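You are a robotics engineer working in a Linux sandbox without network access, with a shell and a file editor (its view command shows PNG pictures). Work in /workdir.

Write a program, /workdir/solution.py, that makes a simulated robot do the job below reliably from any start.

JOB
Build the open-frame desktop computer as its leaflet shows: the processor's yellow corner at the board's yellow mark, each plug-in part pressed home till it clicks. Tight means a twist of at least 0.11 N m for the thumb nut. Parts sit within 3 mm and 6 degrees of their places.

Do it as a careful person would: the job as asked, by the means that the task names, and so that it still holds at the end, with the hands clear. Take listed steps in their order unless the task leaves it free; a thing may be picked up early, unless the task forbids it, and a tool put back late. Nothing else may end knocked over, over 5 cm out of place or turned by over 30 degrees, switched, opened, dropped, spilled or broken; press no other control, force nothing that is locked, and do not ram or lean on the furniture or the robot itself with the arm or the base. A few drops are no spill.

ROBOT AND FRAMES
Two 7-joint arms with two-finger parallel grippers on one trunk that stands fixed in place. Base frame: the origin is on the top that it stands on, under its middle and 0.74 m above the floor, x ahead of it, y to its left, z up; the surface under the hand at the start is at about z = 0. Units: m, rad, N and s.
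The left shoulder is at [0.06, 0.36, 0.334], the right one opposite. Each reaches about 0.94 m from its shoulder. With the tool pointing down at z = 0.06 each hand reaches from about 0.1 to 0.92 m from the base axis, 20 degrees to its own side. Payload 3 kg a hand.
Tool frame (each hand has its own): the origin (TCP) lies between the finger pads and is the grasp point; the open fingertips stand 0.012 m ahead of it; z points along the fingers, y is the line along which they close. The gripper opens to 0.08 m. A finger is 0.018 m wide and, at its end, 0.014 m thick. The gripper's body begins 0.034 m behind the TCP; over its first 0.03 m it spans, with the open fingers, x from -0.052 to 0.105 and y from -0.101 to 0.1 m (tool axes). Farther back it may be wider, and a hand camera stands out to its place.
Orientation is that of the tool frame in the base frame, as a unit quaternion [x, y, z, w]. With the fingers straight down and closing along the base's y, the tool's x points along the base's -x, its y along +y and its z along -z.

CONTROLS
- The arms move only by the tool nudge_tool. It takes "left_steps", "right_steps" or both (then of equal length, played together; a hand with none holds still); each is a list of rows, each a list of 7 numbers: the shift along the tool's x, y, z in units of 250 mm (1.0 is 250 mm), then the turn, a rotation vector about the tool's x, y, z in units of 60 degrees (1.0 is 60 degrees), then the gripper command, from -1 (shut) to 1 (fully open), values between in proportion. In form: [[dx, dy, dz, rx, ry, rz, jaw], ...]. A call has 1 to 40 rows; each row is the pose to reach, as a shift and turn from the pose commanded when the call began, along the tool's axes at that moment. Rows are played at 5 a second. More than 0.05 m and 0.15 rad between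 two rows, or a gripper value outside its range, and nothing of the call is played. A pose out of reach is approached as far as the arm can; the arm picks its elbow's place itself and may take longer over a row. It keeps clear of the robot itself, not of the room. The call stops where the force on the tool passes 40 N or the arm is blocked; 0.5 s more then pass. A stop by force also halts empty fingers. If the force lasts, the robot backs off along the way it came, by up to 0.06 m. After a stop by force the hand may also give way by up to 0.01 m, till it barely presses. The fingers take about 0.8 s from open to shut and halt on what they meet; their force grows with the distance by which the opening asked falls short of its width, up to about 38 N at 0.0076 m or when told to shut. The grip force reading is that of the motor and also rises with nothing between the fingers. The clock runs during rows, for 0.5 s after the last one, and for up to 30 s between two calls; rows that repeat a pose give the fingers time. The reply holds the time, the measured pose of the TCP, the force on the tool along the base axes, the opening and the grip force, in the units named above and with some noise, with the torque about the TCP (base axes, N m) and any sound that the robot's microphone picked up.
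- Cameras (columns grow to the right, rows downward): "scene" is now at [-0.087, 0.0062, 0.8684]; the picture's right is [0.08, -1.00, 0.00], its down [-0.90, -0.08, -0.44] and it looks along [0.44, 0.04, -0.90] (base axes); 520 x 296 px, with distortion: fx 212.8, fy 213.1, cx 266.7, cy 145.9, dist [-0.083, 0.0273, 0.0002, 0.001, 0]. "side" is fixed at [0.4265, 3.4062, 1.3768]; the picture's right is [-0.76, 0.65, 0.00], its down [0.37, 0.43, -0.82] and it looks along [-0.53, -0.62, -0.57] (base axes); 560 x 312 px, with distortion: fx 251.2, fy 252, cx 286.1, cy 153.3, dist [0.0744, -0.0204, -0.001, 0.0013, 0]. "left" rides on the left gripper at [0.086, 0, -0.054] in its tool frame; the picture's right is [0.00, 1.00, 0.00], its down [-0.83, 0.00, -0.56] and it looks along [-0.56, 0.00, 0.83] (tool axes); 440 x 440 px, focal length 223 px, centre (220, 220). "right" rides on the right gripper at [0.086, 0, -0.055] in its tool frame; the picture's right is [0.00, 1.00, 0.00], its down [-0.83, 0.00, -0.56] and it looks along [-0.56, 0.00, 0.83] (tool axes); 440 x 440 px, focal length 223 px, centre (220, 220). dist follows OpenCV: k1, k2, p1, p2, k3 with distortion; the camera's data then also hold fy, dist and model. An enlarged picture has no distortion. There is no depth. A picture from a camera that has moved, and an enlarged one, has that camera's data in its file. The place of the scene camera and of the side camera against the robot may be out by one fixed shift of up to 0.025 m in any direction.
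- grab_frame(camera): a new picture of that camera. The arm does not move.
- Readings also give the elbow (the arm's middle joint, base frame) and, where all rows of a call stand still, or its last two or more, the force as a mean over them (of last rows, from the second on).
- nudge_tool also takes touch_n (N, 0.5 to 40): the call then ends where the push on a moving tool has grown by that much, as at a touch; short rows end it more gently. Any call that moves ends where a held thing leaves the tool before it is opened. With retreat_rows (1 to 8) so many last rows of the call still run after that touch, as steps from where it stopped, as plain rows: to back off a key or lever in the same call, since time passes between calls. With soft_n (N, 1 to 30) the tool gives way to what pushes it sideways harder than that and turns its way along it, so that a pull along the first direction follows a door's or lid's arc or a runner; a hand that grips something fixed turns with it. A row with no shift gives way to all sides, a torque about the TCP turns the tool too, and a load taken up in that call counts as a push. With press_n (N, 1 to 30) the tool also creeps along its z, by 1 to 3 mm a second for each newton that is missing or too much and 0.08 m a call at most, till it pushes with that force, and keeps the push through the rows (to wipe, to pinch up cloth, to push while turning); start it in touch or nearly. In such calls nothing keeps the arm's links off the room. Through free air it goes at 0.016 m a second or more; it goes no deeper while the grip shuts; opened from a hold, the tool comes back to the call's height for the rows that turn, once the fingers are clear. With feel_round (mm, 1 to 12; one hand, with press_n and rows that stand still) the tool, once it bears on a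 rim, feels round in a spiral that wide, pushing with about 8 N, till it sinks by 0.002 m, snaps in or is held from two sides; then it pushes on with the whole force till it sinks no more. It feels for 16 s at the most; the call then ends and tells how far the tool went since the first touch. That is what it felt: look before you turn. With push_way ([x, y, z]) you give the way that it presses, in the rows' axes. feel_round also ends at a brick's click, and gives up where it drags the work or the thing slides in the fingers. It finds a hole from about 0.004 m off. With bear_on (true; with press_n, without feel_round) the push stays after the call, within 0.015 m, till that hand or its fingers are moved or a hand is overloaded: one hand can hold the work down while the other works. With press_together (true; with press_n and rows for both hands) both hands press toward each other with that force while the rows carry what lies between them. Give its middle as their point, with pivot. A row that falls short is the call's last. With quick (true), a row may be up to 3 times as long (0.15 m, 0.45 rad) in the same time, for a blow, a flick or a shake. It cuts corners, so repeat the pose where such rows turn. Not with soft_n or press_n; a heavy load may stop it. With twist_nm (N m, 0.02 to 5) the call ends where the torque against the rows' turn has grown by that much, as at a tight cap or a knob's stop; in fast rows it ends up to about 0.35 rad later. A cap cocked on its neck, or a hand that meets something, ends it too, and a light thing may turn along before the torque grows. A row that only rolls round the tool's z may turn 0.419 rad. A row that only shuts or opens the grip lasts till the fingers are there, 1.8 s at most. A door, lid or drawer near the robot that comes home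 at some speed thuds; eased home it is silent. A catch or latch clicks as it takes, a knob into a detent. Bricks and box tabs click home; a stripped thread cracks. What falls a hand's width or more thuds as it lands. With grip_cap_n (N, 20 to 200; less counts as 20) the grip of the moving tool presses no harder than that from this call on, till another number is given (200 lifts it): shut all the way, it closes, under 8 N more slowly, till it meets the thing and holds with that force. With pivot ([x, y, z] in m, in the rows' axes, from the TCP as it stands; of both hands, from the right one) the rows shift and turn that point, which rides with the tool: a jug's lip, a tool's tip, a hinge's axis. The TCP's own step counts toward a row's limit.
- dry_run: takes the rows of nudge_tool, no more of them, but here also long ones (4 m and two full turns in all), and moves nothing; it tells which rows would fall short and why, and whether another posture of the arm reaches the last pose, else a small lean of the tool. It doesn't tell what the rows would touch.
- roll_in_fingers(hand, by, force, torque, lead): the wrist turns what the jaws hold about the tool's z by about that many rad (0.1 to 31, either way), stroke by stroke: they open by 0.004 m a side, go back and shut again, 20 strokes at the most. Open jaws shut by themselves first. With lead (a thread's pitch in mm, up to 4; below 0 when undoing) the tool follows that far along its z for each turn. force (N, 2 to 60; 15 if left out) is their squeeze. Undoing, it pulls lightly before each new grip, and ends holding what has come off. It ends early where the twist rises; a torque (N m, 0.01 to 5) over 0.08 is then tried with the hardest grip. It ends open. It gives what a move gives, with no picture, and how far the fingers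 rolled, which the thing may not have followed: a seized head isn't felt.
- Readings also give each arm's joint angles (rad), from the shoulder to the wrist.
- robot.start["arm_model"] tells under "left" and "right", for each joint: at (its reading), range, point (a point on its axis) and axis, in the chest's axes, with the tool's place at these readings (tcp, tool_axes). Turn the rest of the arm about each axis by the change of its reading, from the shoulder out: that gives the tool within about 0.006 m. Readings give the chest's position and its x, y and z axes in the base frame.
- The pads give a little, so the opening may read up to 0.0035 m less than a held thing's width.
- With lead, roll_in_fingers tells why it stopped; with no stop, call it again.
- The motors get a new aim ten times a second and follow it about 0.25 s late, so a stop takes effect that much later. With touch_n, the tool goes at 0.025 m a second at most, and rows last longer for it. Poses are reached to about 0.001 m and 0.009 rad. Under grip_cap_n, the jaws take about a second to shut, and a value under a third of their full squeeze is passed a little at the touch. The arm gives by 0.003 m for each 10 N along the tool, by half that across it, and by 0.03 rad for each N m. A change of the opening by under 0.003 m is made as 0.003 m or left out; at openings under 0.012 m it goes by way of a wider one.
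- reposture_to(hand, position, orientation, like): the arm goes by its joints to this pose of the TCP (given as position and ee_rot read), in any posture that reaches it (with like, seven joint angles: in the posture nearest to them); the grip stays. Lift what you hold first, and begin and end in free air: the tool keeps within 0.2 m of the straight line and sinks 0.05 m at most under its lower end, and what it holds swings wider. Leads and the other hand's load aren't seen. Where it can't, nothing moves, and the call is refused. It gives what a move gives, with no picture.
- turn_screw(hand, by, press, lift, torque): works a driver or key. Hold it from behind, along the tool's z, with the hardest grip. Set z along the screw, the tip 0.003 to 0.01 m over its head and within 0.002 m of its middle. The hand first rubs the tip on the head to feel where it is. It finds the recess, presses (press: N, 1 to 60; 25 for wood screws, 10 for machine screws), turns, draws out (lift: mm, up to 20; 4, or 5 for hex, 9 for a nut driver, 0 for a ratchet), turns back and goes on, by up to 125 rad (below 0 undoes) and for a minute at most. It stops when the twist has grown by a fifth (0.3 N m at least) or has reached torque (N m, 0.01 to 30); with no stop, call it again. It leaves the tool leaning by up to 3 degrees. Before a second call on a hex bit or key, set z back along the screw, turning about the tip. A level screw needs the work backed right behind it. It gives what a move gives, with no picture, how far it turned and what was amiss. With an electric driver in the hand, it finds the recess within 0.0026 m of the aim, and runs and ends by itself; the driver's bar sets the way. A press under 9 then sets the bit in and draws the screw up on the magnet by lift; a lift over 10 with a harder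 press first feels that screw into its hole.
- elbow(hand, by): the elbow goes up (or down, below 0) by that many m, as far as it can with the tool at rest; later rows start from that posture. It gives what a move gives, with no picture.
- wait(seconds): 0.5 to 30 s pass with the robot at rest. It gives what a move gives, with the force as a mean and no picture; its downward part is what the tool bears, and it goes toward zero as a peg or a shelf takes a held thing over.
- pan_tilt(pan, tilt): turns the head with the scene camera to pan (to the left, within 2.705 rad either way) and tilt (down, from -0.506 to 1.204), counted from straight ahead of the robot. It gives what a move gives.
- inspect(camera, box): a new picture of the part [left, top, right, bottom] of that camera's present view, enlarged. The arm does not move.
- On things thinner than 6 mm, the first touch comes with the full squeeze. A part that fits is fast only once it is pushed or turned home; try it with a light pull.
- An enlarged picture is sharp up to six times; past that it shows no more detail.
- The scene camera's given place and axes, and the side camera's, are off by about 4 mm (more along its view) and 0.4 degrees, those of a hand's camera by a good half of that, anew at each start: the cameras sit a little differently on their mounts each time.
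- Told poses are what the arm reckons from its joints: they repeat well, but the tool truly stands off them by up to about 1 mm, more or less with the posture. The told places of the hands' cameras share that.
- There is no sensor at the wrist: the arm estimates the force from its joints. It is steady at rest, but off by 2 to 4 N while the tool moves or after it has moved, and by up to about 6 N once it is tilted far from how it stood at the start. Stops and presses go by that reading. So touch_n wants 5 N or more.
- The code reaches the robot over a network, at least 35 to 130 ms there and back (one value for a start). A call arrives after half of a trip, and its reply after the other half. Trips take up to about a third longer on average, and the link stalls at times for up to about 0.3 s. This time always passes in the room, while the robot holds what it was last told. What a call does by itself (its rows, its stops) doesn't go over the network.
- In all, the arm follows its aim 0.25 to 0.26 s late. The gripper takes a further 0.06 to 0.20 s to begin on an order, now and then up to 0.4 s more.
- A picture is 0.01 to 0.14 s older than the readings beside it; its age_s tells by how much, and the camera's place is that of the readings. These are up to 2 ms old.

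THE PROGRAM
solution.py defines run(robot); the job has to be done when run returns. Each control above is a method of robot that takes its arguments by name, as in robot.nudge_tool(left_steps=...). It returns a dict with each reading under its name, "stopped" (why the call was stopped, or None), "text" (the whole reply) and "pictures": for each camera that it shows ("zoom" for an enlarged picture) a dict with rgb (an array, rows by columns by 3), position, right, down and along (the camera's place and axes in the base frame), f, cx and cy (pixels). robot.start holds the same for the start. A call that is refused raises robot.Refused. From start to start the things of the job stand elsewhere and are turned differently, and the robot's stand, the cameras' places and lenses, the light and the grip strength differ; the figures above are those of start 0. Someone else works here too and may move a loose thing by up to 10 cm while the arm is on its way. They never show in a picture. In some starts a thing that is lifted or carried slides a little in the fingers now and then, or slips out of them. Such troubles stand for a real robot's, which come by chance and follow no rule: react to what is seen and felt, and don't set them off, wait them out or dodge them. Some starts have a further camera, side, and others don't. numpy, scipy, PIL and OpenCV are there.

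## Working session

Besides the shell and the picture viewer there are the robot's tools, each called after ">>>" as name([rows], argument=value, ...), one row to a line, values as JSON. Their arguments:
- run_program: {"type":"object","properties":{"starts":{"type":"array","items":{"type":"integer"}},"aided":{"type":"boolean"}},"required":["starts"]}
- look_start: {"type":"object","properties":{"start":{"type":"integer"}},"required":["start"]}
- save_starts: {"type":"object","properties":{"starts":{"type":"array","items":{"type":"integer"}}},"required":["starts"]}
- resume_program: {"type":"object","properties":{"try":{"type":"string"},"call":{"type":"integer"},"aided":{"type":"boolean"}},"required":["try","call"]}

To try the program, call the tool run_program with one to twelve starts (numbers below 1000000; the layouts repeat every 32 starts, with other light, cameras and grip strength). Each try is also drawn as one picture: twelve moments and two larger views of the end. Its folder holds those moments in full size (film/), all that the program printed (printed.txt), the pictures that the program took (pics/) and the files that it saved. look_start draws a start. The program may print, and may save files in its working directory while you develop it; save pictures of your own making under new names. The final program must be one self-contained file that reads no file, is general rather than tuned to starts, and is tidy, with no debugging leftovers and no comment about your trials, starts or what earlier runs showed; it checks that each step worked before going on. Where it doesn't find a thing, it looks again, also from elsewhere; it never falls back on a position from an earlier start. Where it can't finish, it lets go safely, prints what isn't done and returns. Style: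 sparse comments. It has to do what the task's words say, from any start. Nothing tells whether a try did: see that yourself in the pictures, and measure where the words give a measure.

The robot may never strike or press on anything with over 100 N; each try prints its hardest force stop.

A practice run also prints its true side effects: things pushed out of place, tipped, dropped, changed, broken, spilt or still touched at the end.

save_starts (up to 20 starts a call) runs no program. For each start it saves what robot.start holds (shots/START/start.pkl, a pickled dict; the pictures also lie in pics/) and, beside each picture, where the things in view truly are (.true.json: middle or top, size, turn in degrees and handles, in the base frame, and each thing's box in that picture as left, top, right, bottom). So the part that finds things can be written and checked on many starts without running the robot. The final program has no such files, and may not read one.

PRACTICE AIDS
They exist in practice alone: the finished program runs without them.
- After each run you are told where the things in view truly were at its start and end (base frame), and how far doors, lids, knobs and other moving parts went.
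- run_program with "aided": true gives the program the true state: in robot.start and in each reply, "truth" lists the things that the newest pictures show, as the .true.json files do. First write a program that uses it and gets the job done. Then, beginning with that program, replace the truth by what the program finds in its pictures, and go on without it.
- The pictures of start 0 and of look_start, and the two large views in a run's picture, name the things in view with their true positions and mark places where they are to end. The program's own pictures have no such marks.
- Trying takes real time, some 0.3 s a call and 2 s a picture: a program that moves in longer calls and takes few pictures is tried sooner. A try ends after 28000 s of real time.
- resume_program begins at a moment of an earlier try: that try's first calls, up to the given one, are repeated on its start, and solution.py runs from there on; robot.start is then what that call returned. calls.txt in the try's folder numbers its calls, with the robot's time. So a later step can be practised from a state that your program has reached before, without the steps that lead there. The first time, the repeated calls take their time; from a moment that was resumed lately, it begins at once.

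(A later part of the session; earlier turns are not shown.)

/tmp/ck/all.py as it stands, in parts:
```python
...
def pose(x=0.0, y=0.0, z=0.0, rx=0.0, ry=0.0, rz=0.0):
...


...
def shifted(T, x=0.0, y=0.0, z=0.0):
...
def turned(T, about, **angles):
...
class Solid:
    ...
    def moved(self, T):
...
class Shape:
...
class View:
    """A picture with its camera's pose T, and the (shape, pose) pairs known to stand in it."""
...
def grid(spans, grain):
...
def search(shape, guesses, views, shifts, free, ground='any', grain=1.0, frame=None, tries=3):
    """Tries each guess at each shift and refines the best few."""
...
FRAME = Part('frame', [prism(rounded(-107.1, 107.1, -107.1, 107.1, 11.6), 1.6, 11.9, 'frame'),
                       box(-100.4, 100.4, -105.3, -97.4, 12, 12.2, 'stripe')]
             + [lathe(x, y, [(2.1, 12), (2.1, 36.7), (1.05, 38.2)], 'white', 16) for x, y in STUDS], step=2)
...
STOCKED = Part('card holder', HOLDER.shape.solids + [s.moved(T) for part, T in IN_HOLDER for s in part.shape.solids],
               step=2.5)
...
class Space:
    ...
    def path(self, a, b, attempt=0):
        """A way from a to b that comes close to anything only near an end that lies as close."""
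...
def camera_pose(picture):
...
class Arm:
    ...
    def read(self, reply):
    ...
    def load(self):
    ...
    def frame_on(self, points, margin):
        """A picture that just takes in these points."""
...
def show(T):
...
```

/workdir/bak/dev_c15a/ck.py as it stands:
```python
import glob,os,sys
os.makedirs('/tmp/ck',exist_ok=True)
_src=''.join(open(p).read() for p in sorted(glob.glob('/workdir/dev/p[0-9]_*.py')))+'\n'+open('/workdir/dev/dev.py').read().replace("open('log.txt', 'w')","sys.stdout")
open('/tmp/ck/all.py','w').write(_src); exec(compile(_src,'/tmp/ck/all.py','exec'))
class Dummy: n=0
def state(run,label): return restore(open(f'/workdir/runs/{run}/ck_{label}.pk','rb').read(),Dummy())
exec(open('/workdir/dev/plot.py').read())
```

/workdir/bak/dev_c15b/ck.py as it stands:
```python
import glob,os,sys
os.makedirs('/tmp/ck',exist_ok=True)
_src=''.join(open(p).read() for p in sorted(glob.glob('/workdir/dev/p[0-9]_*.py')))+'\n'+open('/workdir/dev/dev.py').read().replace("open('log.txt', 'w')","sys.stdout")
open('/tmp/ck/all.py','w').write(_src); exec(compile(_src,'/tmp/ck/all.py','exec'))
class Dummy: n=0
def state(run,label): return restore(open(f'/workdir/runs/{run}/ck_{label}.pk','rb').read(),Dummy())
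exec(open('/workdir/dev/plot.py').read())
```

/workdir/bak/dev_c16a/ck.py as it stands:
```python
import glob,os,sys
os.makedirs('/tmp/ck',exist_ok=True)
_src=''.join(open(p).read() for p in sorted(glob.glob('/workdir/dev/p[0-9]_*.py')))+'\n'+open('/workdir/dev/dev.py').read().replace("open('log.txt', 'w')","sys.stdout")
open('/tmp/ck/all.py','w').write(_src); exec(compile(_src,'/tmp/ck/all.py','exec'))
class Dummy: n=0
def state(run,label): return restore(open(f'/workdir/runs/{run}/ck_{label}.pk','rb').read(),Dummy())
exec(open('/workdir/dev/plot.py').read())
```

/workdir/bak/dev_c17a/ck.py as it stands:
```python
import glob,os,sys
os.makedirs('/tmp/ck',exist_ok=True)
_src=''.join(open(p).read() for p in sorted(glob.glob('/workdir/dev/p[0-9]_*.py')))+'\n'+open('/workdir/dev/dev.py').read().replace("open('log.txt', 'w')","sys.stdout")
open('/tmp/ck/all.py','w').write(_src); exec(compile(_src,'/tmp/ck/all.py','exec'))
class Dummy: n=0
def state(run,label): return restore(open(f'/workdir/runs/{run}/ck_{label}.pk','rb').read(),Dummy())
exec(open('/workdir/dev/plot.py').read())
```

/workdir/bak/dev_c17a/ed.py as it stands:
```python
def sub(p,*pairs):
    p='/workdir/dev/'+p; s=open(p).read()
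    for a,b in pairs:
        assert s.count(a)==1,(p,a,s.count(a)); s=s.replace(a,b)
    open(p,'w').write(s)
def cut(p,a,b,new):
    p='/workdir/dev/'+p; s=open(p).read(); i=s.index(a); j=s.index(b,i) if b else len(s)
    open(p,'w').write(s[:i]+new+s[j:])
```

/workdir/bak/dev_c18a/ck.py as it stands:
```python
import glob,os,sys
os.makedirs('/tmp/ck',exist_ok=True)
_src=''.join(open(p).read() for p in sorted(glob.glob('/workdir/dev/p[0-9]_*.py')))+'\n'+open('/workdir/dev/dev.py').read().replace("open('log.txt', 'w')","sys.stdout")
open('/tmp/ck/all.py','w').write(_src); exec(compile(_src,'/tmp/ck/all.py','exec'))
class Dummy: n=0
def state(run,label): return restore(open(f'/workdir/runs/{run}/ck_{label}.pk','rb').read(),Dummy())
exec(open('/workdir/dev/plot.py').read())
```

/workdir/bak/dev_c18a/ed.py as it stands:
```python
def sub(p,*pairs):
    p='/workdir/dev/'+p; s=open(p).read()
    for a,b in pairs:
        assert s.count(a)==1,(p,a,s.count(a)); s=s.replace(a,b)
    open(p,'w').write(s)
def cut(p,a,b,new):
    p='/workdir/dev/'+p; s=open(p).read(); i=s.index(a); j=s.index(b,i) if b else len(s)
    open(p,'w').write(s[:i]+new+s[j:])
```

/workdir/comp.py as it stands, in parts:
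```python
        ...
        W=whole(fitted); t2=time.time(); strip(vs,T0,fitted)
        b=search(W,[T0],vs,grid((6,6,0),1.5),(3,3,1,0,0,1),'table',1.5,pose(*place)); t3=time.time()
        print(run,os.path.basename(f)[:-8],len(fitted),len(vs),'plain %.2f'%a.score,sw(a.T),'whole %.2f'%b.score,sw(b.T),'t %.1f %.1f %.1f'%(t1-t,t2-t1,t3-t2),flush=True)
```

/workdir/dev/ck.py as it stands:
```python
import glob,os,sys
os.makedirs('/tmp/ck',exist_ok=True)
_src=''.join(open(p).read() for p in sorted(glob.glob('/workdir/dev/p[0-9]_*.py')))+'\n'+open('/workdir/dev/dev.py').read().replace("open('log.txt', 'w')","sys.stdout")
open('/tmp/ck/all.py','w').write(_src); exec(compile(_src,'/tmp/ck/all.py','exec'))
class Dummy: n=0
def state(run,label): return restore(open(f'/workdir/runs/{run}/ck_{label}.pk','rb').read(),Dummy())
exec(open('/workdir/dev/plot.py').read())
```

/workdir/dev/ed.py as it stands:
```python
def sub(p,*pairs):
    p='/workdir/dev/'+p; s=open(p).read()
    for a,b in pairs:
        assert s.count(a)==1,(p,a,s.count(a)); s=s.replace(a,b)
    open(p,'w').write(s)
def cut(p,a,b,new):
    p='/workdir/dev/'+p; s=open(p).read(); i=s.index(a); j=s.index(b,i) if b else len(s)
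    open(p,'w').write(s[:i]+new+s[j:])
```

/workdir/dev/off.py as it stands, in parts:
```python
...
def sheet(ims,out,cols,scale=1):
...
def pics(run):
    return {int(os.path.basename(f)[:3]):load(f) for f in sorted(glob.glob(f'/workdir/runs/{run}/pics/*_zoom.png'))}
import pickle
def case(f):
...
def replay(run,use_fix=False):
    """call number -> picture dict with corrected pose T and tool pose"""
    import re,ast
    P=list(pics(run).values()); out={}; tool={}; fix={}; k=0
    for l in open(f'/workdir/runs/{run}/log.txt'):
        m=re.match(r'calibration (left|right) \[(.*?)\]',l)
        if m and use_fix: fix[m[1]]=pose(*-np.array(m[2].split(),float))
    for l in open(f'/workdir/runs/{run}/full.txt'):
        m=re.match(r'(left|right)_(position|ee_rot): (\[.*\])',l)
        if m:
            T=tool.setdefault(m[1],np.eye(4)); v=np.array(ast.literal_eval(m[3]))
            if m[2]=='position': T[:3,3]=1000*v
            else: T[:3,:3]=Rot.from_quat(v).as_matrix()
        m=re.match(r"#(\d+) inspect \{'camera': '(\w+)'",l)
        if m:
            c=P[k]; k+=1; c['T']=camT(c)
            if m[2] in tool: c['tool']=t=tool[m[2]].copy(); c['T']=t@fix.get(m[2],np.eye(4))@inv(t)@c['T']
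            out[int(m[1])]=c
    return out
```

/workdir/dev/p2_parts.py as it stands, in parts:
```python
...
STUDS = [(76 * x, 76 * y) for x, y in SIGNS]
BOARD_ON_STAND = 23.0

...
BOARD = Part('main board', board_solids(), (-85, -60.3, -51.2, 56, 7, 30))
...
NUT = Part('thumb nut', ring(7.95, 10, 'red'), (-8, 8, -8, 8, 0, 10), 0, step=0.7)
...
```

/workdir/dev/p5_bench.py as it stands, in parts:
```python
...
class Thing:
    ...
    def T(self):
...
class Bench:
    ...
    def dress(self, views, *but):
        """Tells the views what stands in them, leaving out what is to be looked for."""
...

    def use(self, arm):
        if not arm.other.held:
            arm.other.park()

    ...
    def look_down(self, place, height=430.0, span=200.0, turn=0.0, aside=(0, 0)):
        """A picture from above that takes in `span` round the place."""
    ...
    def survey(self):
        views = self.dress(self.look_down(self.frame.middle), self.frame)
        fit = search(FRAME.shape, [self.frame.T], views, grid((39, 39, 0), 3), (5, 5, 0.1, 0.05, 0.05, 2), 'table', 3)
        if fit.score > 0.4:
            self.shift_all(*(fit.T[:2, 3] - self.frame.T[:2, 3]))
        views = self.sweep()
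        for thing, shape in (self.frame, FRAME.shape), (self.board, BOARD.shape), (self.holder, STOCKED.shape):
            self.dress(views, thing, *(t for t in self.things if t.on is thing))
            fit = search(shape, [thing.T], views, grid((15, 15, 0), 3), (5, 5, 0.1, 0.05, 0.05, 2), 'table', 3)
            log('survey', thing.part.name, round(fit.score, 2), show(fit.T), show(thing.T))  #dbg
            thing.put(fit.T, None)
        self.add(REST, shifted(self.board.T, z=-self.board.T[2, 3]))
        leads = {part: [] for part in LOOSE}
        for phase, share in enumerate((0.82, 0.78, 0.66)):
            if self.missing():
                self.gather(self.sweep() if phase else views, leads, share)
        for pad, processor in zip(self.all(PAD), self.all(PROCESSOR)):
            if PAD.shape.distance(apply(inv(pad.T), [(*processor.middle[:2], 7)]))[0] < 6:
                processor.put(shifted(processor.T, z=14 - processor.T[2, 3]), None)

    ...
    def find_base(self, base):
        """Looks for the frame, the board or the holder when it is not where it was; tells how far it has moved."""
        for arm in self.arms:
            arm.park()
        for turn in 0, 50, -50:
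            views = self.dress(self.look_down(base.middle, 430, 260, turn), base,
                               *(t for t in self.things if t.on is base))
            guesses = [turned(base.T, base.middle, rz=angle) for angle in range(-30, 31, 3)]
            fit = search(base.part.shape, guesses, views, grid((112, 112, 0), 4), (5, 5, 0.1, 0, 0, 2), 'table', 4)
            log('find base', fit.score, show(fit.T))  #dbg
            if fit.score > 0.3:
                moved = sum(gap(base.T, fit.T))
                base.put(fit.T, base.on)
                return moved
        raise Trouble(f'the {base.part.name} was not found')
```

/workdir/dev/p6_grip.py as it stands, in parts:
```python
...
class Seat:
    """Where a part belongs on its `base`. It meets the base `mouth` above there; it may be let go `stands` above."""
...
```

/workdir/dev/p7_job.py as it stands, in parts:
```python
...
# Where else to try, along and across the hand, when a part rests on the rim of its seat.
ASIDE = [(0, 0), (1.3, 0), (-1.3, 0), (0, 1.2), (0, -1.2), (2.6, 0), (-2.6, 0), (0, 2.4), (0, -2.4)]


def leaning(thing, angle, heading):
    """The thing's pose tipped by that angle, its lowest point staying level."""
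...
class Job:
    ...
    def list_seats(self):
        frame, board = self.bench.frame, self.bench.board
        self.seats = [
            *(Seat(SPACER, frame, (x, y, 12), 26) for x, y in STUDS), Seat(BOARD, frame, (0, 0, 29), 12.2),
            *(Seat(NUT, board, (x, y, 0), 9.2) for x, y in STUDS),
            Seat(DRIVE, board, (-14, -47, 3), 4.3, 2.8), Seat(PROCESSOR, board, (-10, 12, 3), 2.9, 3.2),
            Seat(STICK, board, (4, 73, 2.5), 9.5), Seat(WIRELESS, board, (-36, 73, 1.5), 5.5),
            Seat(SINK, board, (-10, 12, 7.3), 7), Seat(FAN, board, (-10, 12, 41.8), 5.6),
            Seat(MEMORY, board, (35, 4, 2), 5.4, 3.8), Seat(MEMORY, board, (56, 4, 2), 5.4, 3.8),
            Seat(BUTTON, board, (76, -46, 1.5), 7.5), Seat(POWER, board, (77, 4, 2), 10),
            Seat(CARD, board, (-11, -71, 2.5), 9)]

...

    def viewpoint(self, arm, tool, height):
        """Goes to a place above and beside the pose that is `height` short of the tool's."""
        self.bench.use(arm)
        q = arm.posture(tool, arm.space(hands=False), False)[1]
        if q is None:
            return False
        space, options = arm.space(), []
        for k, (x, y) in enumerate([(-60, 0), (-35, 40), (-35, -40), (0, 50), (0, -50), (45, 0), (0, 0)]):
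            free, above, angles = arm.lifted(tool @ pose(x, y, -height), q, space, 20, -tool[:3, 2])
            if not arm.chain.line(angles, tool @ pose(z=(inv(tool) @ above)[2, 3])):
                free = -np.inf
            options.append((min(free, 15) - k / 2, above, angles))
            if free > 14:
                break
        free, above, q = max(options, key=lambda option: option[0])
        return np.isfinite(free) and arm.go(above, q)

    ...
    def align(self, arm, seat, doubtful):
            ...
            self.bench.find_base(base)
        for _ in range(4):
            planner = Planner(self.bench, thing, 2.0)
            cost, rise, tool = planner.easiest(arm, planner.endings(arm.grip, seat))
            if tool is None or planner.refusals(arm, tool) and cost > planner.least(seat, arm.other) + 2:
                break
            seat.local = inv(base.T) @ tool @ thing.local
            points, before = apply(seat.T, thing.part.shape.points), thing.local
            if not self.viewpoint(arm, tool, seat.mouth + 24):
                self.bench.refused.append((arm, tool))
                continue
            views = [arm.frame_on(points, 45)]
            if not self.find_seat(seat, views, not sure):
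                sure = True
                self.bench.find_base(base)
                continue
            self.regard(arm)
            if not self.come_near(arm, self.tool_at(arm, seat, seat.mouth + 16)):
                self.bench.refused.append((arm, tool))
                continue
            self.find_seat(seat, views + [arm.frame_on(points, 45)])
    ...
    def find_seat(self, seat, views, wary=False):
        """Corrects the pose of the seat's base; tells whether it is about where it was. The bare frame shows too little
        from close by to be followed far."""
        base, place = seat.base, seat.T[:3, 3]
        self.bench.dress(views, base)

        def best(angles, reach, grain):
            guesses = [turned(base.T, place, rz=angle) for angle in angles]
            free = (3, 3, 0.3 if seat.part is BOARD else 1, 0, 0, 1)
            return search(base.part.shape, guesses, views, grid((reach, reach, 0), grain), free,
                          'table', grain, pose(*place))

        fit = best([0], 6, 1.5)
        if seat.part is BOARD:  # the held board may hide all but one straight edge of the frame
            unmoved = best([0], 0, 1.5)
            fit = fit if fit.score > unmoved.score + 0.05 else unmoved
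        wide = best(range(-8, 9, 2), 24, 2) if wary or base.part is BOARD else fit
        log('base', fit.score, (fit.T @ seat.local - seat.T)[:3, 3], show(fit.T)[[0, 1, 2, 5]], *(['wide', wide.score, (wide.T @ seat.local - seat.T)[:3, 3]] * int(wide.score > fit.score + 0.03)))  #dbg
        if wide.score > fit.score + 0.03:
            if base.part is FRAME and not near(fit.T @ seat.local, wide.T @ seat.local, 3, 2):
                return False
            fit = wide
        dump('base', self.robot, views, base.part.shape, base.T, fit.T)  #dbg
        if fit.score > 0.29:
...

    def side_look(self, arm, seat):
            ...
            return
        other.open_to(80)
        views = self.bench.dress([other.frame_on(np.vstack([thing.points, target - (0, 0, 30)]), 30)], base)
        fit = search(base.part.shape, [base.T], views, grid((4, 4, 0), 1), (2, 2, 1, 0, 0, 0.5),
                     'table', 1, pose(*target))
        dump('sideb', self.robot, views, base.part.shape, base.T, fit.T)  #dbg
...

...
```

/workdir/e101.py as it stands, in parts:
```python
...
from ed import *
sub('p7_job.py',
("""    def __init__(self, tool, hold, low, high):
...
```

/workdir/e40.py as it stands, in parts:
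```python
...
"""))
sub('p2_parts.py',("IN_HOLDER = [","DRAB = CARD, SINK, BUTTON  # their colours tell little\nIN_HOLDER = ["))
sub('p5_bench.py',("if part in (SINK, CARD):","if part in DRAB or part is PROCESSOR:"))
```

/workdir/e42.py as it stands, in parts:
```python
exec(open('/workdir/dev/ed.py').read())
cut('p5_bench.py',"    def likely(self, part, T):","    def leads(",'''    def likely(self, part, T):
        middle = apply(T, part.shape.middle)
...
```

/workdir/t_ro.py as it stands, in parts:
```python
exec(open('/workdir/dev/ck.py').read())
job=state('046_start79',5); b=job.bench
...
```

```bash
cd /workdir; cat > e1.py <<'E'
import sys; sys.path.insert(0,'dev')
from ed import *
sub('p5_bench.py',
('''    def use(self, arm):
''','''    def laden(self, base, views):
        """The shape of a thing together with the parts fitted to it, which the views then leave out."""
        fitted = [thing for thing in self.things if thing.on is base and thing.fitted]
        self.dress(views, base, *fitted)
        return Shape(base.part.shape.solids + [s.moved(t.local) for t in fitted for s in t.part.shape.solids], 1.5)

    def use(self, arm):
'''))
sub('p7_job.py',
('''    def viewpoint(self, arm, tool, height):
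''','''    def viewpoint(self, arm, tool, height, offsets=LOOKOUTS):
'''),
('''enumerate([(-60, 0), (-35, 40), (-35, -40), (0, 50), (0, -50), (45, 0), (0, 0)]):''','''enumerate(offsets):'''),
('''(0, 2.4), (0, -2.4)]
''','''(0, 2.4), (0, -2.4)]
# Where the hand may stand, likewise, for a first look at a thing or a seat.
LOOKOUTS = [(-60, 0), (-35, 40), (-35, -40), (0, 50), (0, -50), (45, 0), (0, 0)]
'''),
('''            if not self.viewpoint(arm, tool, seat.mouth + 24):
                self.bench.refused.append((arm, tool))
                continue
            views = [arm.frame_on(points, 45)]
''','''            stance = seat.mouth + 24, LOOKOUTS
            if thing.part is BOARD:  # held aside, it uncovers two studs and an edge of the frame
                stance = 75, [way * thing.local[:2, 0] + (15, 0) for way in (55, 40, 0)]
            if not self.viewpoint(arm, tool, *stance):
                self.bench.refused.append((arm, tool))
                continue
            views = [arm.frame_on(points, 45)]
'''),
('''        base, place = seat.base, seat.T[:3, 3]
        self.bench.dress(views, base)

        def best(angles, reach, grain):
            guesses = [turned(base.T, place, rz=angle) for angle in angles]
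            free = (3, 3, 0.3 if seat.part is BOARD else 1, 0, 0, 1)
            return search(base.part.shape, guesses, views, grid((reach, reach, 0), grain), free,
                          'table', grain, pose(*place))

        fit = best([0], 6, 1.5)
        if seat.part is BOARD:  # the held board may hide all but one straight edge of the frame
            unmoved = best([0], 0, 1.5)
            fit = fit if fit.score > unmoved.score + 0.05 else unmoved
''','''        base, place, shape = seat.base, seat.T[:3, 3], self.bench.laden(seat.base, views)
        level = shifted(base.T, z=BOARD_ON_FRAME * (base.part is BOARD) - base.T[2, 3])

        def best(angles, reach, grain):
            guesses = [turned(level, place, rz=angle) for angle in angles]
            return search(shape, guesses, views, grid((reach, reach, 0), grain), (3, 3, 1, 0, 0, 1),
                          'table', grain, pose(*place))

        fit = best([0], 6, 1.5)
'''),
('''Seat(BOARD, frame, (0, 0, 29), 12.2),
            *(Seat(NUT''','''Seat(BOARD, frame, (0, 0, BOARD_ON_FRAME), 12.2),
            *(Seat(NUT'''),
('''        views = self.bench.dress([other.frame_on(np.vstack([thing.points, target - (0, 0, 30)]), 30)], base)
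        fit = search(base.part.shape, [base.T], views, grid((4, 4, 0), 1), (2, 2, 1, 0, 0, 0.5),
''','''        views = [other.frame_on(np.vstack([thing.points, target - (0, 0, 30)]), 30)]
        fit = search(self.bench.laden(base, views), [base.T], views, grid((4, 4, 0), 1), (2, 2, 1, 0, 0, 0.5),
'''))
sub('p2_parts.py',('BOARD_ON_STAND = 23.0','BOARD_ON_STAND, BOARD_ON_FRAME = 23.0, 29.0'))
E
python3 e1.py; grep -n "find base" -B3 runs/049_start108/log.txt | cut -c1-150 | tail -22; grep -n "inspect" runs/049_start108/full.txt | tail -42 | cut -c1-150; ls runs/049_start108/pics | wc -l;  grep -c "^#[0-9]* inspect" runs/049_start108/full.txt
```

```text
161-lowered 0 2.4 2.3,-0.2,11.2 0.2
162-#351 nudge_tool {'touch_n': 7} z 60.6 F 1.3,0.4,-2.3 Mz 0.31 w 24.8 stopped in row 5 (right hand): TOUCH (on line)
163-lowered 0 -2.4 -2.6,-0.1,11.4 -0.5
164:find base 0.85 227.4,-11.3,0.5,-0.0,-0.0,-89.5
--
704-width 19.3 for 18.8 N 27.0 -1.1,-0.6,-0.7
705-regard graphics card 0.74 0.0,-0.3,0.2,0.0 0.74 0.1,-0.3,0.3,0.1 
706-base 0.19 6.3,-3.5,-0.4 231.4,-12.6,29.3,-88.3
707:find base 0.39 222.5,-11.0,29.6,-0.0,-0.0,-87.7
708-base 0.22 2.1,-2.3,-0.0 224.8,-11.9,29.6,-86.6
709:find base 0.43 225.1,-9.8,29.7,-0.0,-0.0,-88.7
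710-base 0.23 -2.4,-4.2,0.1 222.8,-13.0,29.7,-87.8
711:find base 0.42 224.4,-9.7,29.7,-0.0,-0.0,-88.7
712-base 0.28 5.8,-2.5,0.8 230.2,-12.0,30.4,-88.6
713:find base 0.36 231.2,-9.6,29.7,-0.0,-0.0,-88.6
29045:#1531 inspect {'camera': 'left', 'box': [158.667356618395, 178.85173351360152, 281.77752476411285, 301.9619016593194]} 
29207:#1539 inspect {'camera': 'left', 'box': [146.8470929694414, 209.68165845523242, 293.15290703055757, 355.9874725163486]} 
29253:#1542 inspect {'camera': 'left', 'box': [80.34086512022219, 0.0, 357.11747522052366, 276.77661010030147]} 
29278:#1544 inspect {'camera': 'left', 'box': [147.68656279888546, 210.14766959729056, 293.45160014829577, 355.91270694670084]} 
29345:#1548 inspect {'camera': 'left', 'box': [93.26427232846764, 122.27453353973472, 346.2412549458648, 375.2515161571319]} 
29370:#1550 inspect {'camera': 'left', 'box': [147.63295546582577, 210.55624098636204, 292.78293630210396, 355.70622182264026]} 
29836:#1572 inspect {'camera': 'right', 'box': [118.79656310526654, 0.0, 335.6295921082706, 216.83302900300404]} 
29903:#1576 inspect {'camera': 'right', 'box': [71.6460758772256, 0.0, 379.4288002259756, 307.78272434875]} 
30063:#1584 inspect {'camera': 'right', 'box': [47.886272302947305, 0.0, 402.9811317991629, 355.0948594962156]} 
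30109:#1587 inspect {'camera': 'right', 'box': [49.7387822258369, 0.0, 404.49449672354126, 354.75571449770433]} 
30179:#1591 inspect {'camera': 'left', 'box': [117.70637283192895, 0.0, 326.2810160626581, 208.57464323072918]} 
30246:#1595 inspect {'camera': 'left', 'box': [51.55771233253361, 0.0, 387.7743033657173, 336.21659103318365]} 
30493:#1607 inspect {'camera': 'left', 'box': [0.0, 0.0, 405.4135299818348, 405.4135299818348]} 
30560:#1611 inspect {'camera': 'left', 'box': [17.508464603750184, 0.0, 413.8390232173897, 396.33055861363954]} 
30648:#1616 inspect {'camera': 'right', 'box': [69.36714939338887, 69.36714939338887, 370.6328506066111, 370.6328506066111]} 
30736:#1621 inspect {'camera': 'left', 'box': [18.729138193491565, 0.0, 410.82746961823756, 392.098331424746]} 
30824:#1626 inspect {'camera': 'right', 'box': [69.36914002063864, 69.36914002063864, 370.6308599793614, 370.6308599793614]} 
30912:#1631 inspect {'camera': 'left', 'box': [16.910963201954047, 0.0, 409.02805009748397, 392.1170868955299]} 
31000:#1636 inspect {'camera': 'right', 'box': [69.36494044302174, 69.36494044302174, 370.63505955697826, 370.63505955697826]} 
31088:#1641 inspect {'camera': 'left', 'box': [22.17191103535245, 0.0, 415.2252255821436, 393.0533145467911]} 
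31176:#1646 inspect {'camera': 'right', 'box': [69.36279917125509, 69.36279917125509, 370.6372008287449, 370.6372008287449]} 
31376:#1656 inspect {'camera': 'left', 'box': [84.94963172390743, 84.94963172390743, 355.05036827609257, 355.05036827609257]} 
31422:#1659 inspect {'camera': 'left', 'box': [99.66754296057779, 99.66754296057779, 340.3324570394222, 340.3324570394222]} 
31468:#1662 inspect {'camera': 'left', 'box': [115.59788284978416, 115.59788284978416, 324.4021171502159, 324.4021171502159]} 
31535:#1666 inspect {'camera': 'left', 'box': [70.68416263206569, 70.68416263206569, 369.3158373679343, 369.3158373679343]} 
31581:#1669 inspect {'camera': 'left', 'box': [85.22416913583683, 85.22416913583683, 354.77583086416314, 354.77583086416314]} 
31627:#1672 inspect {'camera': 'left', 'box': [100.80369549055843, 100.80369549055843, 339.1963045094416, 339.1963045094416]} 
31694:#1676 inspect {'camera': 'left', 'box': [85.57164112998211, 85.57164112998211, 354.42835887001786, 354.42835887001786]} 
31740:#1679 inspect {'camera': 'left', 'box': [97.50413447770738, 97.50413447770738, 342.4958655222926, 342.4958655222926]} 
31786:#1682 inspect {'camera': 'left', 'box': [114.49127413678941, 114.49127413678941, 325.5087258632106, 325.5087258632106]} 
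31961:#1691 inspect {'camera': 'right', 'box': [57.25369964974604, 26.652790586628925, 372.4296225791761, 341.828713516059]} 
32028:#1695 inspect {'camera': 'right', 'box': [74.43429225448475, 161.9251870380208, 352.5091052164639, 440.0]} 
32188:#1703 inspect {'camera': 'right', 'box': [89.40166133648052, 193.9994366645703, 335.40222467191023, 440.0]} 
32255:#1707 inspect {'camera': 'right', 'box': [86.86371389538202, 194.44099405294776, 332.4227198424343, 440.0]} 
32346:#1712 inspect {'camera': 'left', 'box': [63.5221182759565, 0.0, 347.1100954742474, 283.58797719829084]} 
32413:#1716 inspect {'camera': 'left', 'box': [59.09711717011646, 0.0, 373.6684974560879, 314.57138028597143]} 
32641:#1727 inspect {'camera': 'left', 'box': [3.018861237035253, 0.0, 390.986782741699, 387.96792150466376]} 
32708:#1731 inspect {'camera': 'left', 'box': [0.0, 0.0, 440.0, 440.0]} 
32733:#1733 inspect {'camera': 'left', 'box': [21.304714998855758, 0.0, 408.6705878432364, 387.3658728443806]} 
32800:#1737 inspect {'camera': 'left', 'box': [0.0, 0.0, 440.0, 440.0]} 
32825:#1739 inspect {'camera': 'left', 'box': [25.99641086622313, 0.0, 413.71617031635157, 387.71975945012844]} 
32916:#1744 inspect {'camera': 'right', 'box': [164.63641080426464, 243.38660408087406, 295.8522875457656, 374.60248082237496]} 
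598
296
```

```bash
cd /workdir; cat > fb.py <<'E'
exec(open('dev/ck.py').read())
import json,re,time
run='049_start108'; job=state(run,1); b=job.bench; base=b.board; print('board',show(base.T))
calls=[int(m[1]) for l in open(f'runs/{run}/full.txt') if (m:=re.match(r'#(\d+) inspect',l))]
fs=sorted(glob.glob(f'runs/{run}/pics/*_zoom.png'),key=lambda f:int(os.path.basename(f).split('_')[0])); print(len(fs),len(calls))
ims=[]
for c in (1616,1626,1636,1646):
    f=fs[calls.index(c)]; j=json.load(open(f[:-4]+'.json')); j['rgb']=cv2.imread(f)[:,:,::-1].copy()
    v=View(j,camera_pose(j)); ims.append(j['rgb'])
    riders=[t for t in b.things if t.on is base]
    for name,inc in (('bare',[]),('laden',[t for t in riders if t.fitted]),('all',riders)):
        views=b.dress([v],base,*riders); t0=time.time()
        sh=Shape(base.part.shape.solids+[s.moved(t.local) for t in inc for s in t.part.shape.solids],1.5)
        T0=shifted(base.T,33,-21)
        guesses=[turned(T0,T0[:3,3],rz=a+1) for a in range(-30,31,3)]
        fit=search(sh,guesses,views,grid((112,112,0),4),(5,5,0.1,0,0,2),'table',4)
        print(c,name,round(fit.score,2),show(fit.T)[[0,1,2,5]],round(time.time()-t0,1))
cv2.imwrite('v/a.png',np.hstack(ims)[:,:,::-1])
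E
python3 fb.py
```

```text
board [225.12  -9.64  29.65  -0.04  -0.03 -88.7 ]
296 296
1616 bare 0.41 [224.68  -6.95  29.66 -88.84] 2.6
1616 laden 0.54 [225.36  -7.21  29.65 -88.34] 1.9
1616 all 0.6 [225.2   -7.28  29.66 -88.4 ] 2.1
1626 bare 0.42 [224.85  -7.17  29.66 -88.77] 2.7
1626 laden 0.5 [226.17  -7.4   29.66 -88.43] 1.9
1626 all 0.59 [225.42  -7.05  29.68 -88.37] 2.1
1636 bare 0.41 [225.07  -7.13  29.66 -88.76] 2.7
1636 laden 0.51 [225.52  -7.57  29.66 -88.05] 1.9
1636 all 0.59 [225.27  -7.28  29.67 -88.27] 2.1
1646 bare 0.41 [224.77  -7.11  29.66 -88.79] 2.6
1646 laden 0.52 [225.49  -7.5   29.66 -88.03] 1.9
1646 all 0.59 [225.23  -7.33  29.67 -88.24] 2.1
```

View /workdir/v/a.png

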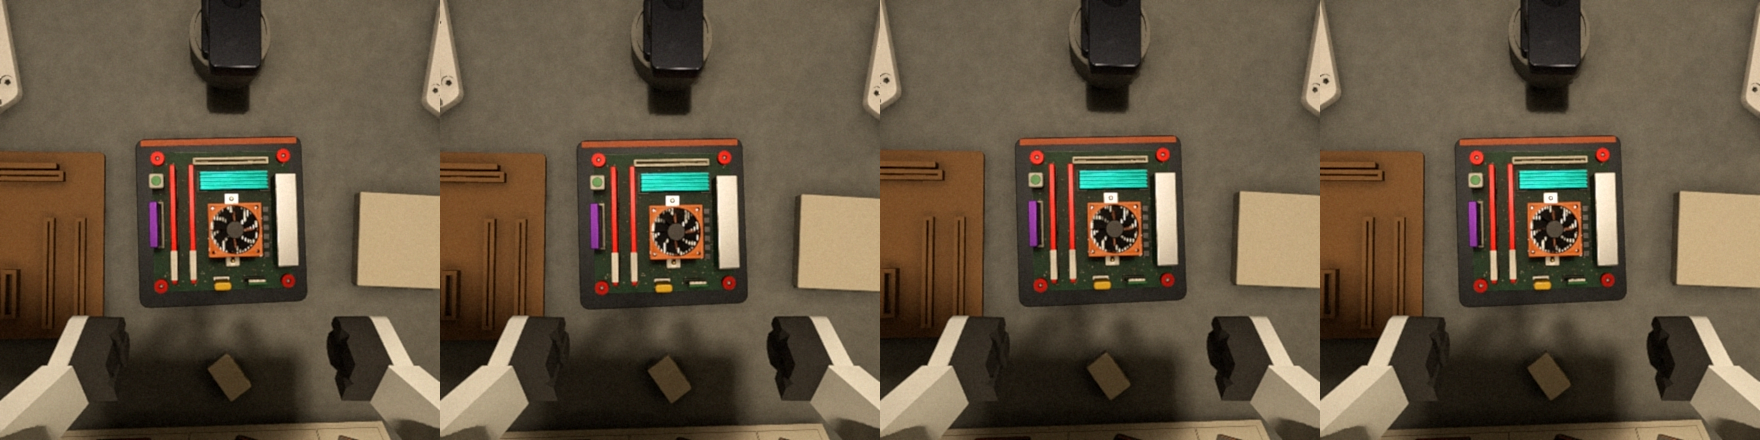

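```bash
cd /workdir; cat > e2.py <<'E'
import sys; sys.path.insert(0,'dev')
from ed import *
sub('p5_bench.py',
('''    def laden(self, base, views):
        """The shape of a thing together with the parts fitted to it, which the views then leave out."""
        fitted = [thing for thing in self.things if thing.on is base and thing.fitted]
        self.dress(views, base, *fitted)
        return Shape(base.part.shape.solids + [s.moved(t.local) for t in fitted for s in t.part.shape.solids], 1.5)
''','''    def laden(self, base, views, loose=False):
        """The shape of a thing with the fitted, or also the loose, parts on it. The views then leave these out."""
        riders = [thing for thing in self.things if thing.on is base and (thing.fitted or loose)]
        self.dress(views, base, *riders)
        return Shape(base.part.shape.solids + [s.moved(t.local) for t in riders for s in t.part.shape.solids], 1.5)
'''),
('''            views = self.dress(self.look_down(base.middle, 430, 260, turn), base,
                               *(t for t in self.things if t.on is base))
            guesses = [turned(base.T, base.middle, rz=angle) for angle in range(-30, 31, 3)]
            fit = search(base.part.shape, guesses, views, grid((112, 112, 0), 4), (5, 5, 0.1, 0, 0, 2), 'table', 4)
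''','''            views = self.look_down(base.middle, 430, 260, turn)
            shape = self.laden(base, views, loose=True)
            guesses = [turned(base.T, base.middle, rz=angle) for angle in range(-30, 31, 3)]
            fit = search(shape, guesses, views, grid((112, 112, 0), 4), (5, 5, 0.1, 0, 0, 2), 'table', 4)
'''),
('''        for thing, shape in (self.frame, FRAME.shape), (self.board, BOARD.shape), (self.holder, STOCKED.shape):
            self.dress(views, thing, *(t for t in self.things if t.on is thing))
''','''        for thing in self.frame, self.board, self.holder:
            shape = self.laden(thing, views, loose=True)
'''))
E
python3 e2.py; git diff --stat 2>/dev/null; sed -i 's/b=search(W,\[T0\],vs/b=search(W,[shifted(T0,z=29-T0[2,3])],vs/' comp.py
(python3 comp.py 049_start108 045_start65 | awk '$3>=9') > /tmp/c1.txt & (python3 comp.py 045_start77 045_start67| awk '$3>=9') > /tmp/c2.txt; wait; cut -d't' -f1-3 /tmp/c1.txt /tmp/c2.txt
```

```text
049_start108 1298 9 1 plain 0.44  224.5  -11.7  29.3  -88.5 whole 0.54  225.0  -11.0  28.9  -88.8 
049_start108 1304 9 2 plain 0.45  224.7  -11.6  29.8  -88.7 whole 0.54  225.0  -11.0  29.1  -88.8 
049_start108 1357 10 1 plain 0.43  224.3  -10.9  29.1  -88.5 whole 0.43  223.9  -11.3  30.1  -89.1 
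049_start108 1363 10 2 plain 0.45  224.7  -10.9  29.0  -88.7 whole 0.47  224.7  -11.1  29.2  -88.7 
049_start108 1381 11 1 plain 0.56  224.7   -8.7  28.9  -88.5 whole 0.43  224.4   -9.5  29.5  -88.4 
049_start108 1502 11 1 plain 0.57  225.2   -9.1  28.7  -88.7 whole 0.47  225.0   -9.7  28.8  -88.6 
049_start108 1508 11 2 plain 0.49  225.2   -9.1  29.0  -88.7 whole 0.41  225.2   -9.2  29.1  -88.8 
049_start108 1542 12 1 plain 0.44  225.5  -10.8  29.0  -88.8 whole 0.49  225.7   -9.7  28.8  -89.0 
049_start108 1548 12 2 plain 0.39  225.1   -9.6  29.6  -88.7 whole 0.40  225.6   -9.7  28.5  -89.0 
049_start108 1611 13 1 plain 0.23  223.9  -13.0  29.3  -87.8 whole 0.44  224.9   -9.8  29.3  -88.6 
049_start108 1621 13 1 plain 0.21  224.8  -11.9  29.3  -86.6 whole 0.39  224.7   -9.8  29.4  -88.4 
049_start108 1631 13 1 plain 0.21  225.9  -12.7  29.6  -88.9 whole 0.39  224.4   -9.8  29.9  -88.3 
049_start108 1641 13 1 plain 0.29  230.1  -12.0  30.7  -88.8 whole 0.45  224.7   -9.4  29.8  -88.5 
049_start108 1731 13 1 plain 0.39  224.2   -8.7  28.0  -88.1 whole 0.40  226.2   -9.8  27.5  -88.8 
049_start108 1737 13 2 plain 0.37  224.8   -8.5  29.6  -88.7 whole 0.42  225.0   -9.9  28.9  -88.6 
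045_start65 1258 9 1 plain 0.44  352.0  -59.0  29.4  -87.9 whole 0.46  351.9  -58.7  29.3  -88.0 
045_start65 1264 9 2 plain 0.46  352.0  -59.0  29.5  -87.9 whole 0.50  351.9  -58.6  29.3  -87.9 
045_start65 1303 10 1 plain 0.39  351.3  -59.4  29.6  -87.5 whole 0.43  351.7  -59.2  30.0  -87.7 
045_start65 1309 10 2 plain 0.38  351.9  -59.2  29.6  -87.9 whole 0.46  351.8  -58.7  29.6  -87.8 
045_start65 1327 11 1 plain 0.44  351.9  -58.3  29.0  -87.8 whole 0.48  351.9  -58.9  30.0  -87.7 
045_start65 1386 11 1 plain 0.59  352.6  -58.9  29.6  -88.1 whole 0.48  352.6  -58.9  29.5  -88.1 
045_start65 1392 11 2 plain 0.59  352.5  -58.8  29.3  -88.1 whole 0.50  352.6  -58.9  29.4  -88.1 
045_start65 1425 12 1 plain 0.60  352.0  -58.7  29.3  -88.0 whole 0.50  352.2  -58.8  29.6  -88.1 
045_start65 1431 12 2 plain 0.60  352.1  -58.8  29.5  -87.9 whole 0.51  352.3  -58.8  29.5  -88.1 
045_start65 1522 13 1 plain 0.47  352.1  -61.6  31.3  -87.7 whole 0.57  352.4  -58.2  28.7  -87.9 
045_start65 1528 13 2 plain 0.40  351.6  -62.0  32.3  -87.6 whole 0.52  352.5  -58.3  28.8  -87.6 
045_start65 1541 13 1 plain 0.46  352.1  -62.4  33.8  -88.0 whole 0.61  352.3  -58.6  29.0  -88.0 
045_start65 1547 13 2 plain 0.37  351.9  -59.3  31.7  -87.5 whole 0.54  352.3  -58.7  29.2  -88.1 
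045_start77 1232 9 1 plain 0.40  317.0   -6.5  29.3  -92.2 whole 0.45  317.1   -5.9  29.8  -92.1 
045_start77 1238 9 2 plain 0.43  317.0   -6.4  29.4  -92.2 whole 0.46  317.0   -6.0  29.4  -92.1 
045_start77 1296 10 1 plain 0.43  315.8   -7.8  30.4  -91.6 whole 0.49  316.9   -7.8  29.7  -91.7 
045_start77 1302 10 2 plain 0.43  316.4   -7.7  28.9  -91.4 whole 0.47  316.7   -7.4  28.9  -91.3 
045_start77 1325 11 1 plain 0.43  318.8   -8.0  26.9  -91.5 whole 0.47  316.6   -7.6  28.8  -91.4 
045_start77 1457 11 1 plain 0.49  317.3   -5.8  28.2  -91.7 whole 0.49  317.6   -6.2  28.4  -91.7 
045_start77 1463 11 2 plain 0.44  317.0   -4.4  26.5  -91.6 whole 0.46  317.1   -6.3  29.0  -91.6 
045_start77 1498 12 1 plain 0.56  318.1   -6.7  28.5  -91.8 whole 0.50  318.1   -6.7  28.6  -91.8 
045_start77 1504 12 2 plain 0.52  318.0   -6.7  28.7  -91.7 whole 0.47  318.0   -6.7  28.6  -91.8 
045_start77 1600 13 1 plain 0.40  317.9   -6.8  28.4  -92.1 whole 0.46  317.7   -6.3  28.8  -91.9 
045_start77 1606 13 2 plain 0.31  315.5   -9.1  31.7  -91.8 whole 0.47  317.8   -6.4  28.4  -91.5 
045_start77 1619 13 1 plain 0.35  320.5   -9.8  33.6  -91.9 whole 0.45  318.7   -6.1  28.8  -91.8 
045_start77 1625 13 2 plain 0.30  318.7   -6.5  33.1  -92.2 whole 0.41  318.6   -6.5  28.2  -91.1 
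045_start67 1706 9 1 plain 0.36  295.8   52.3  29.3  -88.0 whole 0.39  295.6   52.4  29.7  -87.4 
045_start67 1712 9 2 plain 0.39  295.5   52.1  29.8  -87.8 whole 0.38  295.5   52.8  29.5  -87.7 
045_start67 1730 10 1 plain 0.34  294.0   52.0  31.2  -88.0 whole 0.43  295.0   51.9  30.5  -87.3 
045_start67 1840 10 1 plain 0.56  295.7   52.5  30.3  -87.7 whole 0.46  295.6   52.7  29.1  -87.7 
045_start67 1846 10 2 plain 0.58  295.7   52.8  28.6  -87.7 whole 0.46  295.7   52.7  28.7  -87.7 
045_start67 1879 11 1 plain 0.52  295.6   52.2  29.0  -87.8 whole 0.47  295.6   52.0  29.0  -87.8 
045_start67 1885 11 2 plain 0.52  295.8   52.2  29.3  -87.7 whole 0.46  295.9   52.2  29.5  -87.7 
045_start67 1963 12 1 plain 0.47  296.0   52.6  30.0  -87.3 whole 0.39  295.9   52.7  29.9  -87.6 
045_start67 1969 12 2 plain 0.42  295.7   53.0  30.1  -87.8 whole 0.41  295.9   52.8  29.7  -87.8 
```

```bash
cd /workdir; python3 ev.py 046; for s in 76 79; do grep -E 'FOUND|LOST|TROUBLE|checkpoint|pinches' runs/046_start$s/log.txt | tail -14 | cut -c1-170; ls runs/046_start$s/film | tail -3; done; ls runs/046_start76 | grep -v pk
```

```text
046_start103 heat sink:pMpLp.
046_start66 spacer:pLp. main board:pB. processor:pSLpDLh. memory:pSLp.ppDLhMh.aa button:pDLh.
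046_start68 spacer:p.a processor:pp. button:hh. card:hghghgpgpDLh.
046_start70 nut:pMp. processor:pp. button:pMpMpMpMpMppMpMpMRpDLpMppMpMpMpDLhMMDLhM.
046_start74 button:pDLh.
046_start76 spacer:pMpgDgLp. spacer:RpDLp. memory:p.aaaappDLh.ppDLh.ppDLh. button:ppDLh. card:h.aaaa!!pLpLpMpgTLpMpLpgpFFgTLT STOPPED
046_start78 main board:p.aaaaaaB.aaaa processor:ppDLp. fan:p.aaa memory:p.ppDLh.pMpMpDLhDLh. card:pDLhMMMDLh.
046_start79 heat sink:pSLp. fan:p.F card:p.aaaaaa.pSLpLpLpMpLpLpMpFLpLpFLpRppDLpLpLppLphRpDSL STOPPED
LOST graphics card 116.3,19.3,28.3,97.2,-3.1,-63.6
FOUND graphics card 0.8 116.6,17.3,28.1,97.6,-3.1,-63.8 93.9,-12.8,16.8
pinches 22.5
pinches 16.7
LOST graphics card 127.2,19.3,27.3,94.4,-2.2,-66.1
FOUND graphics card 0.81 126.2,15.7,29.7,100.1,-2.7,-71.3 100.3,-11.0,16.9
pinches 21.1,9.9
pinches 15.6,23.2,23.3
pinches 
TROUBLE <run_path>.Trouble: no grip on the graphics card
LOST graphics card 125.7,16.8,30.8,99.9,-2.5,-71.0
FOUND graphics card 0.77 126.3,15.7,30.3,100.3,-2.6,-71.3 100.4,-11.0,17.3
pinches 
TROUBLE <run_path>.Trouble: no grip on the graphics card
09_3086s.png
10_3602s.png
11_4022s.png
LOST memory module 271.7,41.2,37.2,1.7,78.4,175.2
FOUND memory module 1.27 268.8,39.5,35.1,0.6,74.1,173.3 252.6,41.5,39.7
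pinches 7.9,10.1,7.9,9.6,13.9,11.9,22.8,23.2,20.3,22.9,8.2,21.6,23.3,9.2,10.3,10.5
LOST memory module 269.9,39.8,35.4,2.9,75.8,175.4
FOUND memory module 1.28 272.4,40.5,35.6,-0.4,74.5,174.1 256.1,42.1,40.1
pinches 11.7,10.8,8.4,10.6
pinches 20.8,20.5,12.3,10.3,10.9
LOST memory module 272.9,41.1,36.7,2.5,77.9,177.0
FOUND memory module 1.27 275.6,40.3,36.6,-8.8,81.9,164.6 258.9,42.2,38.9
pinches 8.3
pinches 
pinches 8.9
pinches 3.7,4.8,8.2,3.7,8.0,13.6,7.5,22.9,20.0,20.9,3.5,3.5,5.0,4.0,3.7,3.1,3.3,9.5,9.4,7.1,3.9,6.5
LOST graphics card 167.3,-178.1,93.3,92.3,-2.7,-44.7
09_2584s.png
10_2896s.png
11_3312s.png
calls.txt
film
film.png
full.txt
log.txt
pics
printed.txt
solution.py
```

```bash
cd /workdir; cat > t.py <<'E'
import sys; sys.path.insert(0,'dev')
from off import *
ims=[]
for run,k in (('046_start76',-1),('049_start104',-1),('046_start79',None)):
    fs=sorted(glob.glob(f'runs/{run}/*_pin.pk'),key=lambda f:int(os.path.basename(f).split('_')[0]))
    fs=[f for f in fs if k or case(f)[4]=='MEMORY']
    sh,T0,T,vs,n=case(fs[k or 1]); print(fs[k or 1],n)
    ims+=[v.rgb for v in vs[:3]]
sheet(ims,'v/a.png',3,1)
E
python3 t.py; tail -5 runs/046_start79/log.txt | cut -c1-200; cat runs/046_start79/printed.txt; grep -n 'checkpoint' runs/046_start79/log.txt | tail -2
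```

```text
runs/046_start76/2378_pin.pk CARD
runs/049_start104/1458_pin.pk MEMORY
runs/046_start79/1356_pin.pk MEMORY
  File "solution.py", line 2036, in fill
    raise Trouble(f'the {seat.part.name} would not go in')
<run_path>.Trouble: the memory module would not go in

END 1770 3312.0 []
The heat sink slipped out of the fingers; looking for it.
The memory module slipped out of the fingers; looking for it.
The memory module slipped out of the fingers; looking for it.
The memory module slipped out of the fingers; looking for it.
The graphics card slipped out of the fingers; looking for it.
Stopped: the memory module would not go in 5
[]
430:== checkpoint 6 call 1143 t 1970.4 real 1496
465:== checkpoint 5 call 1207 t 2057.5 real 1566
```

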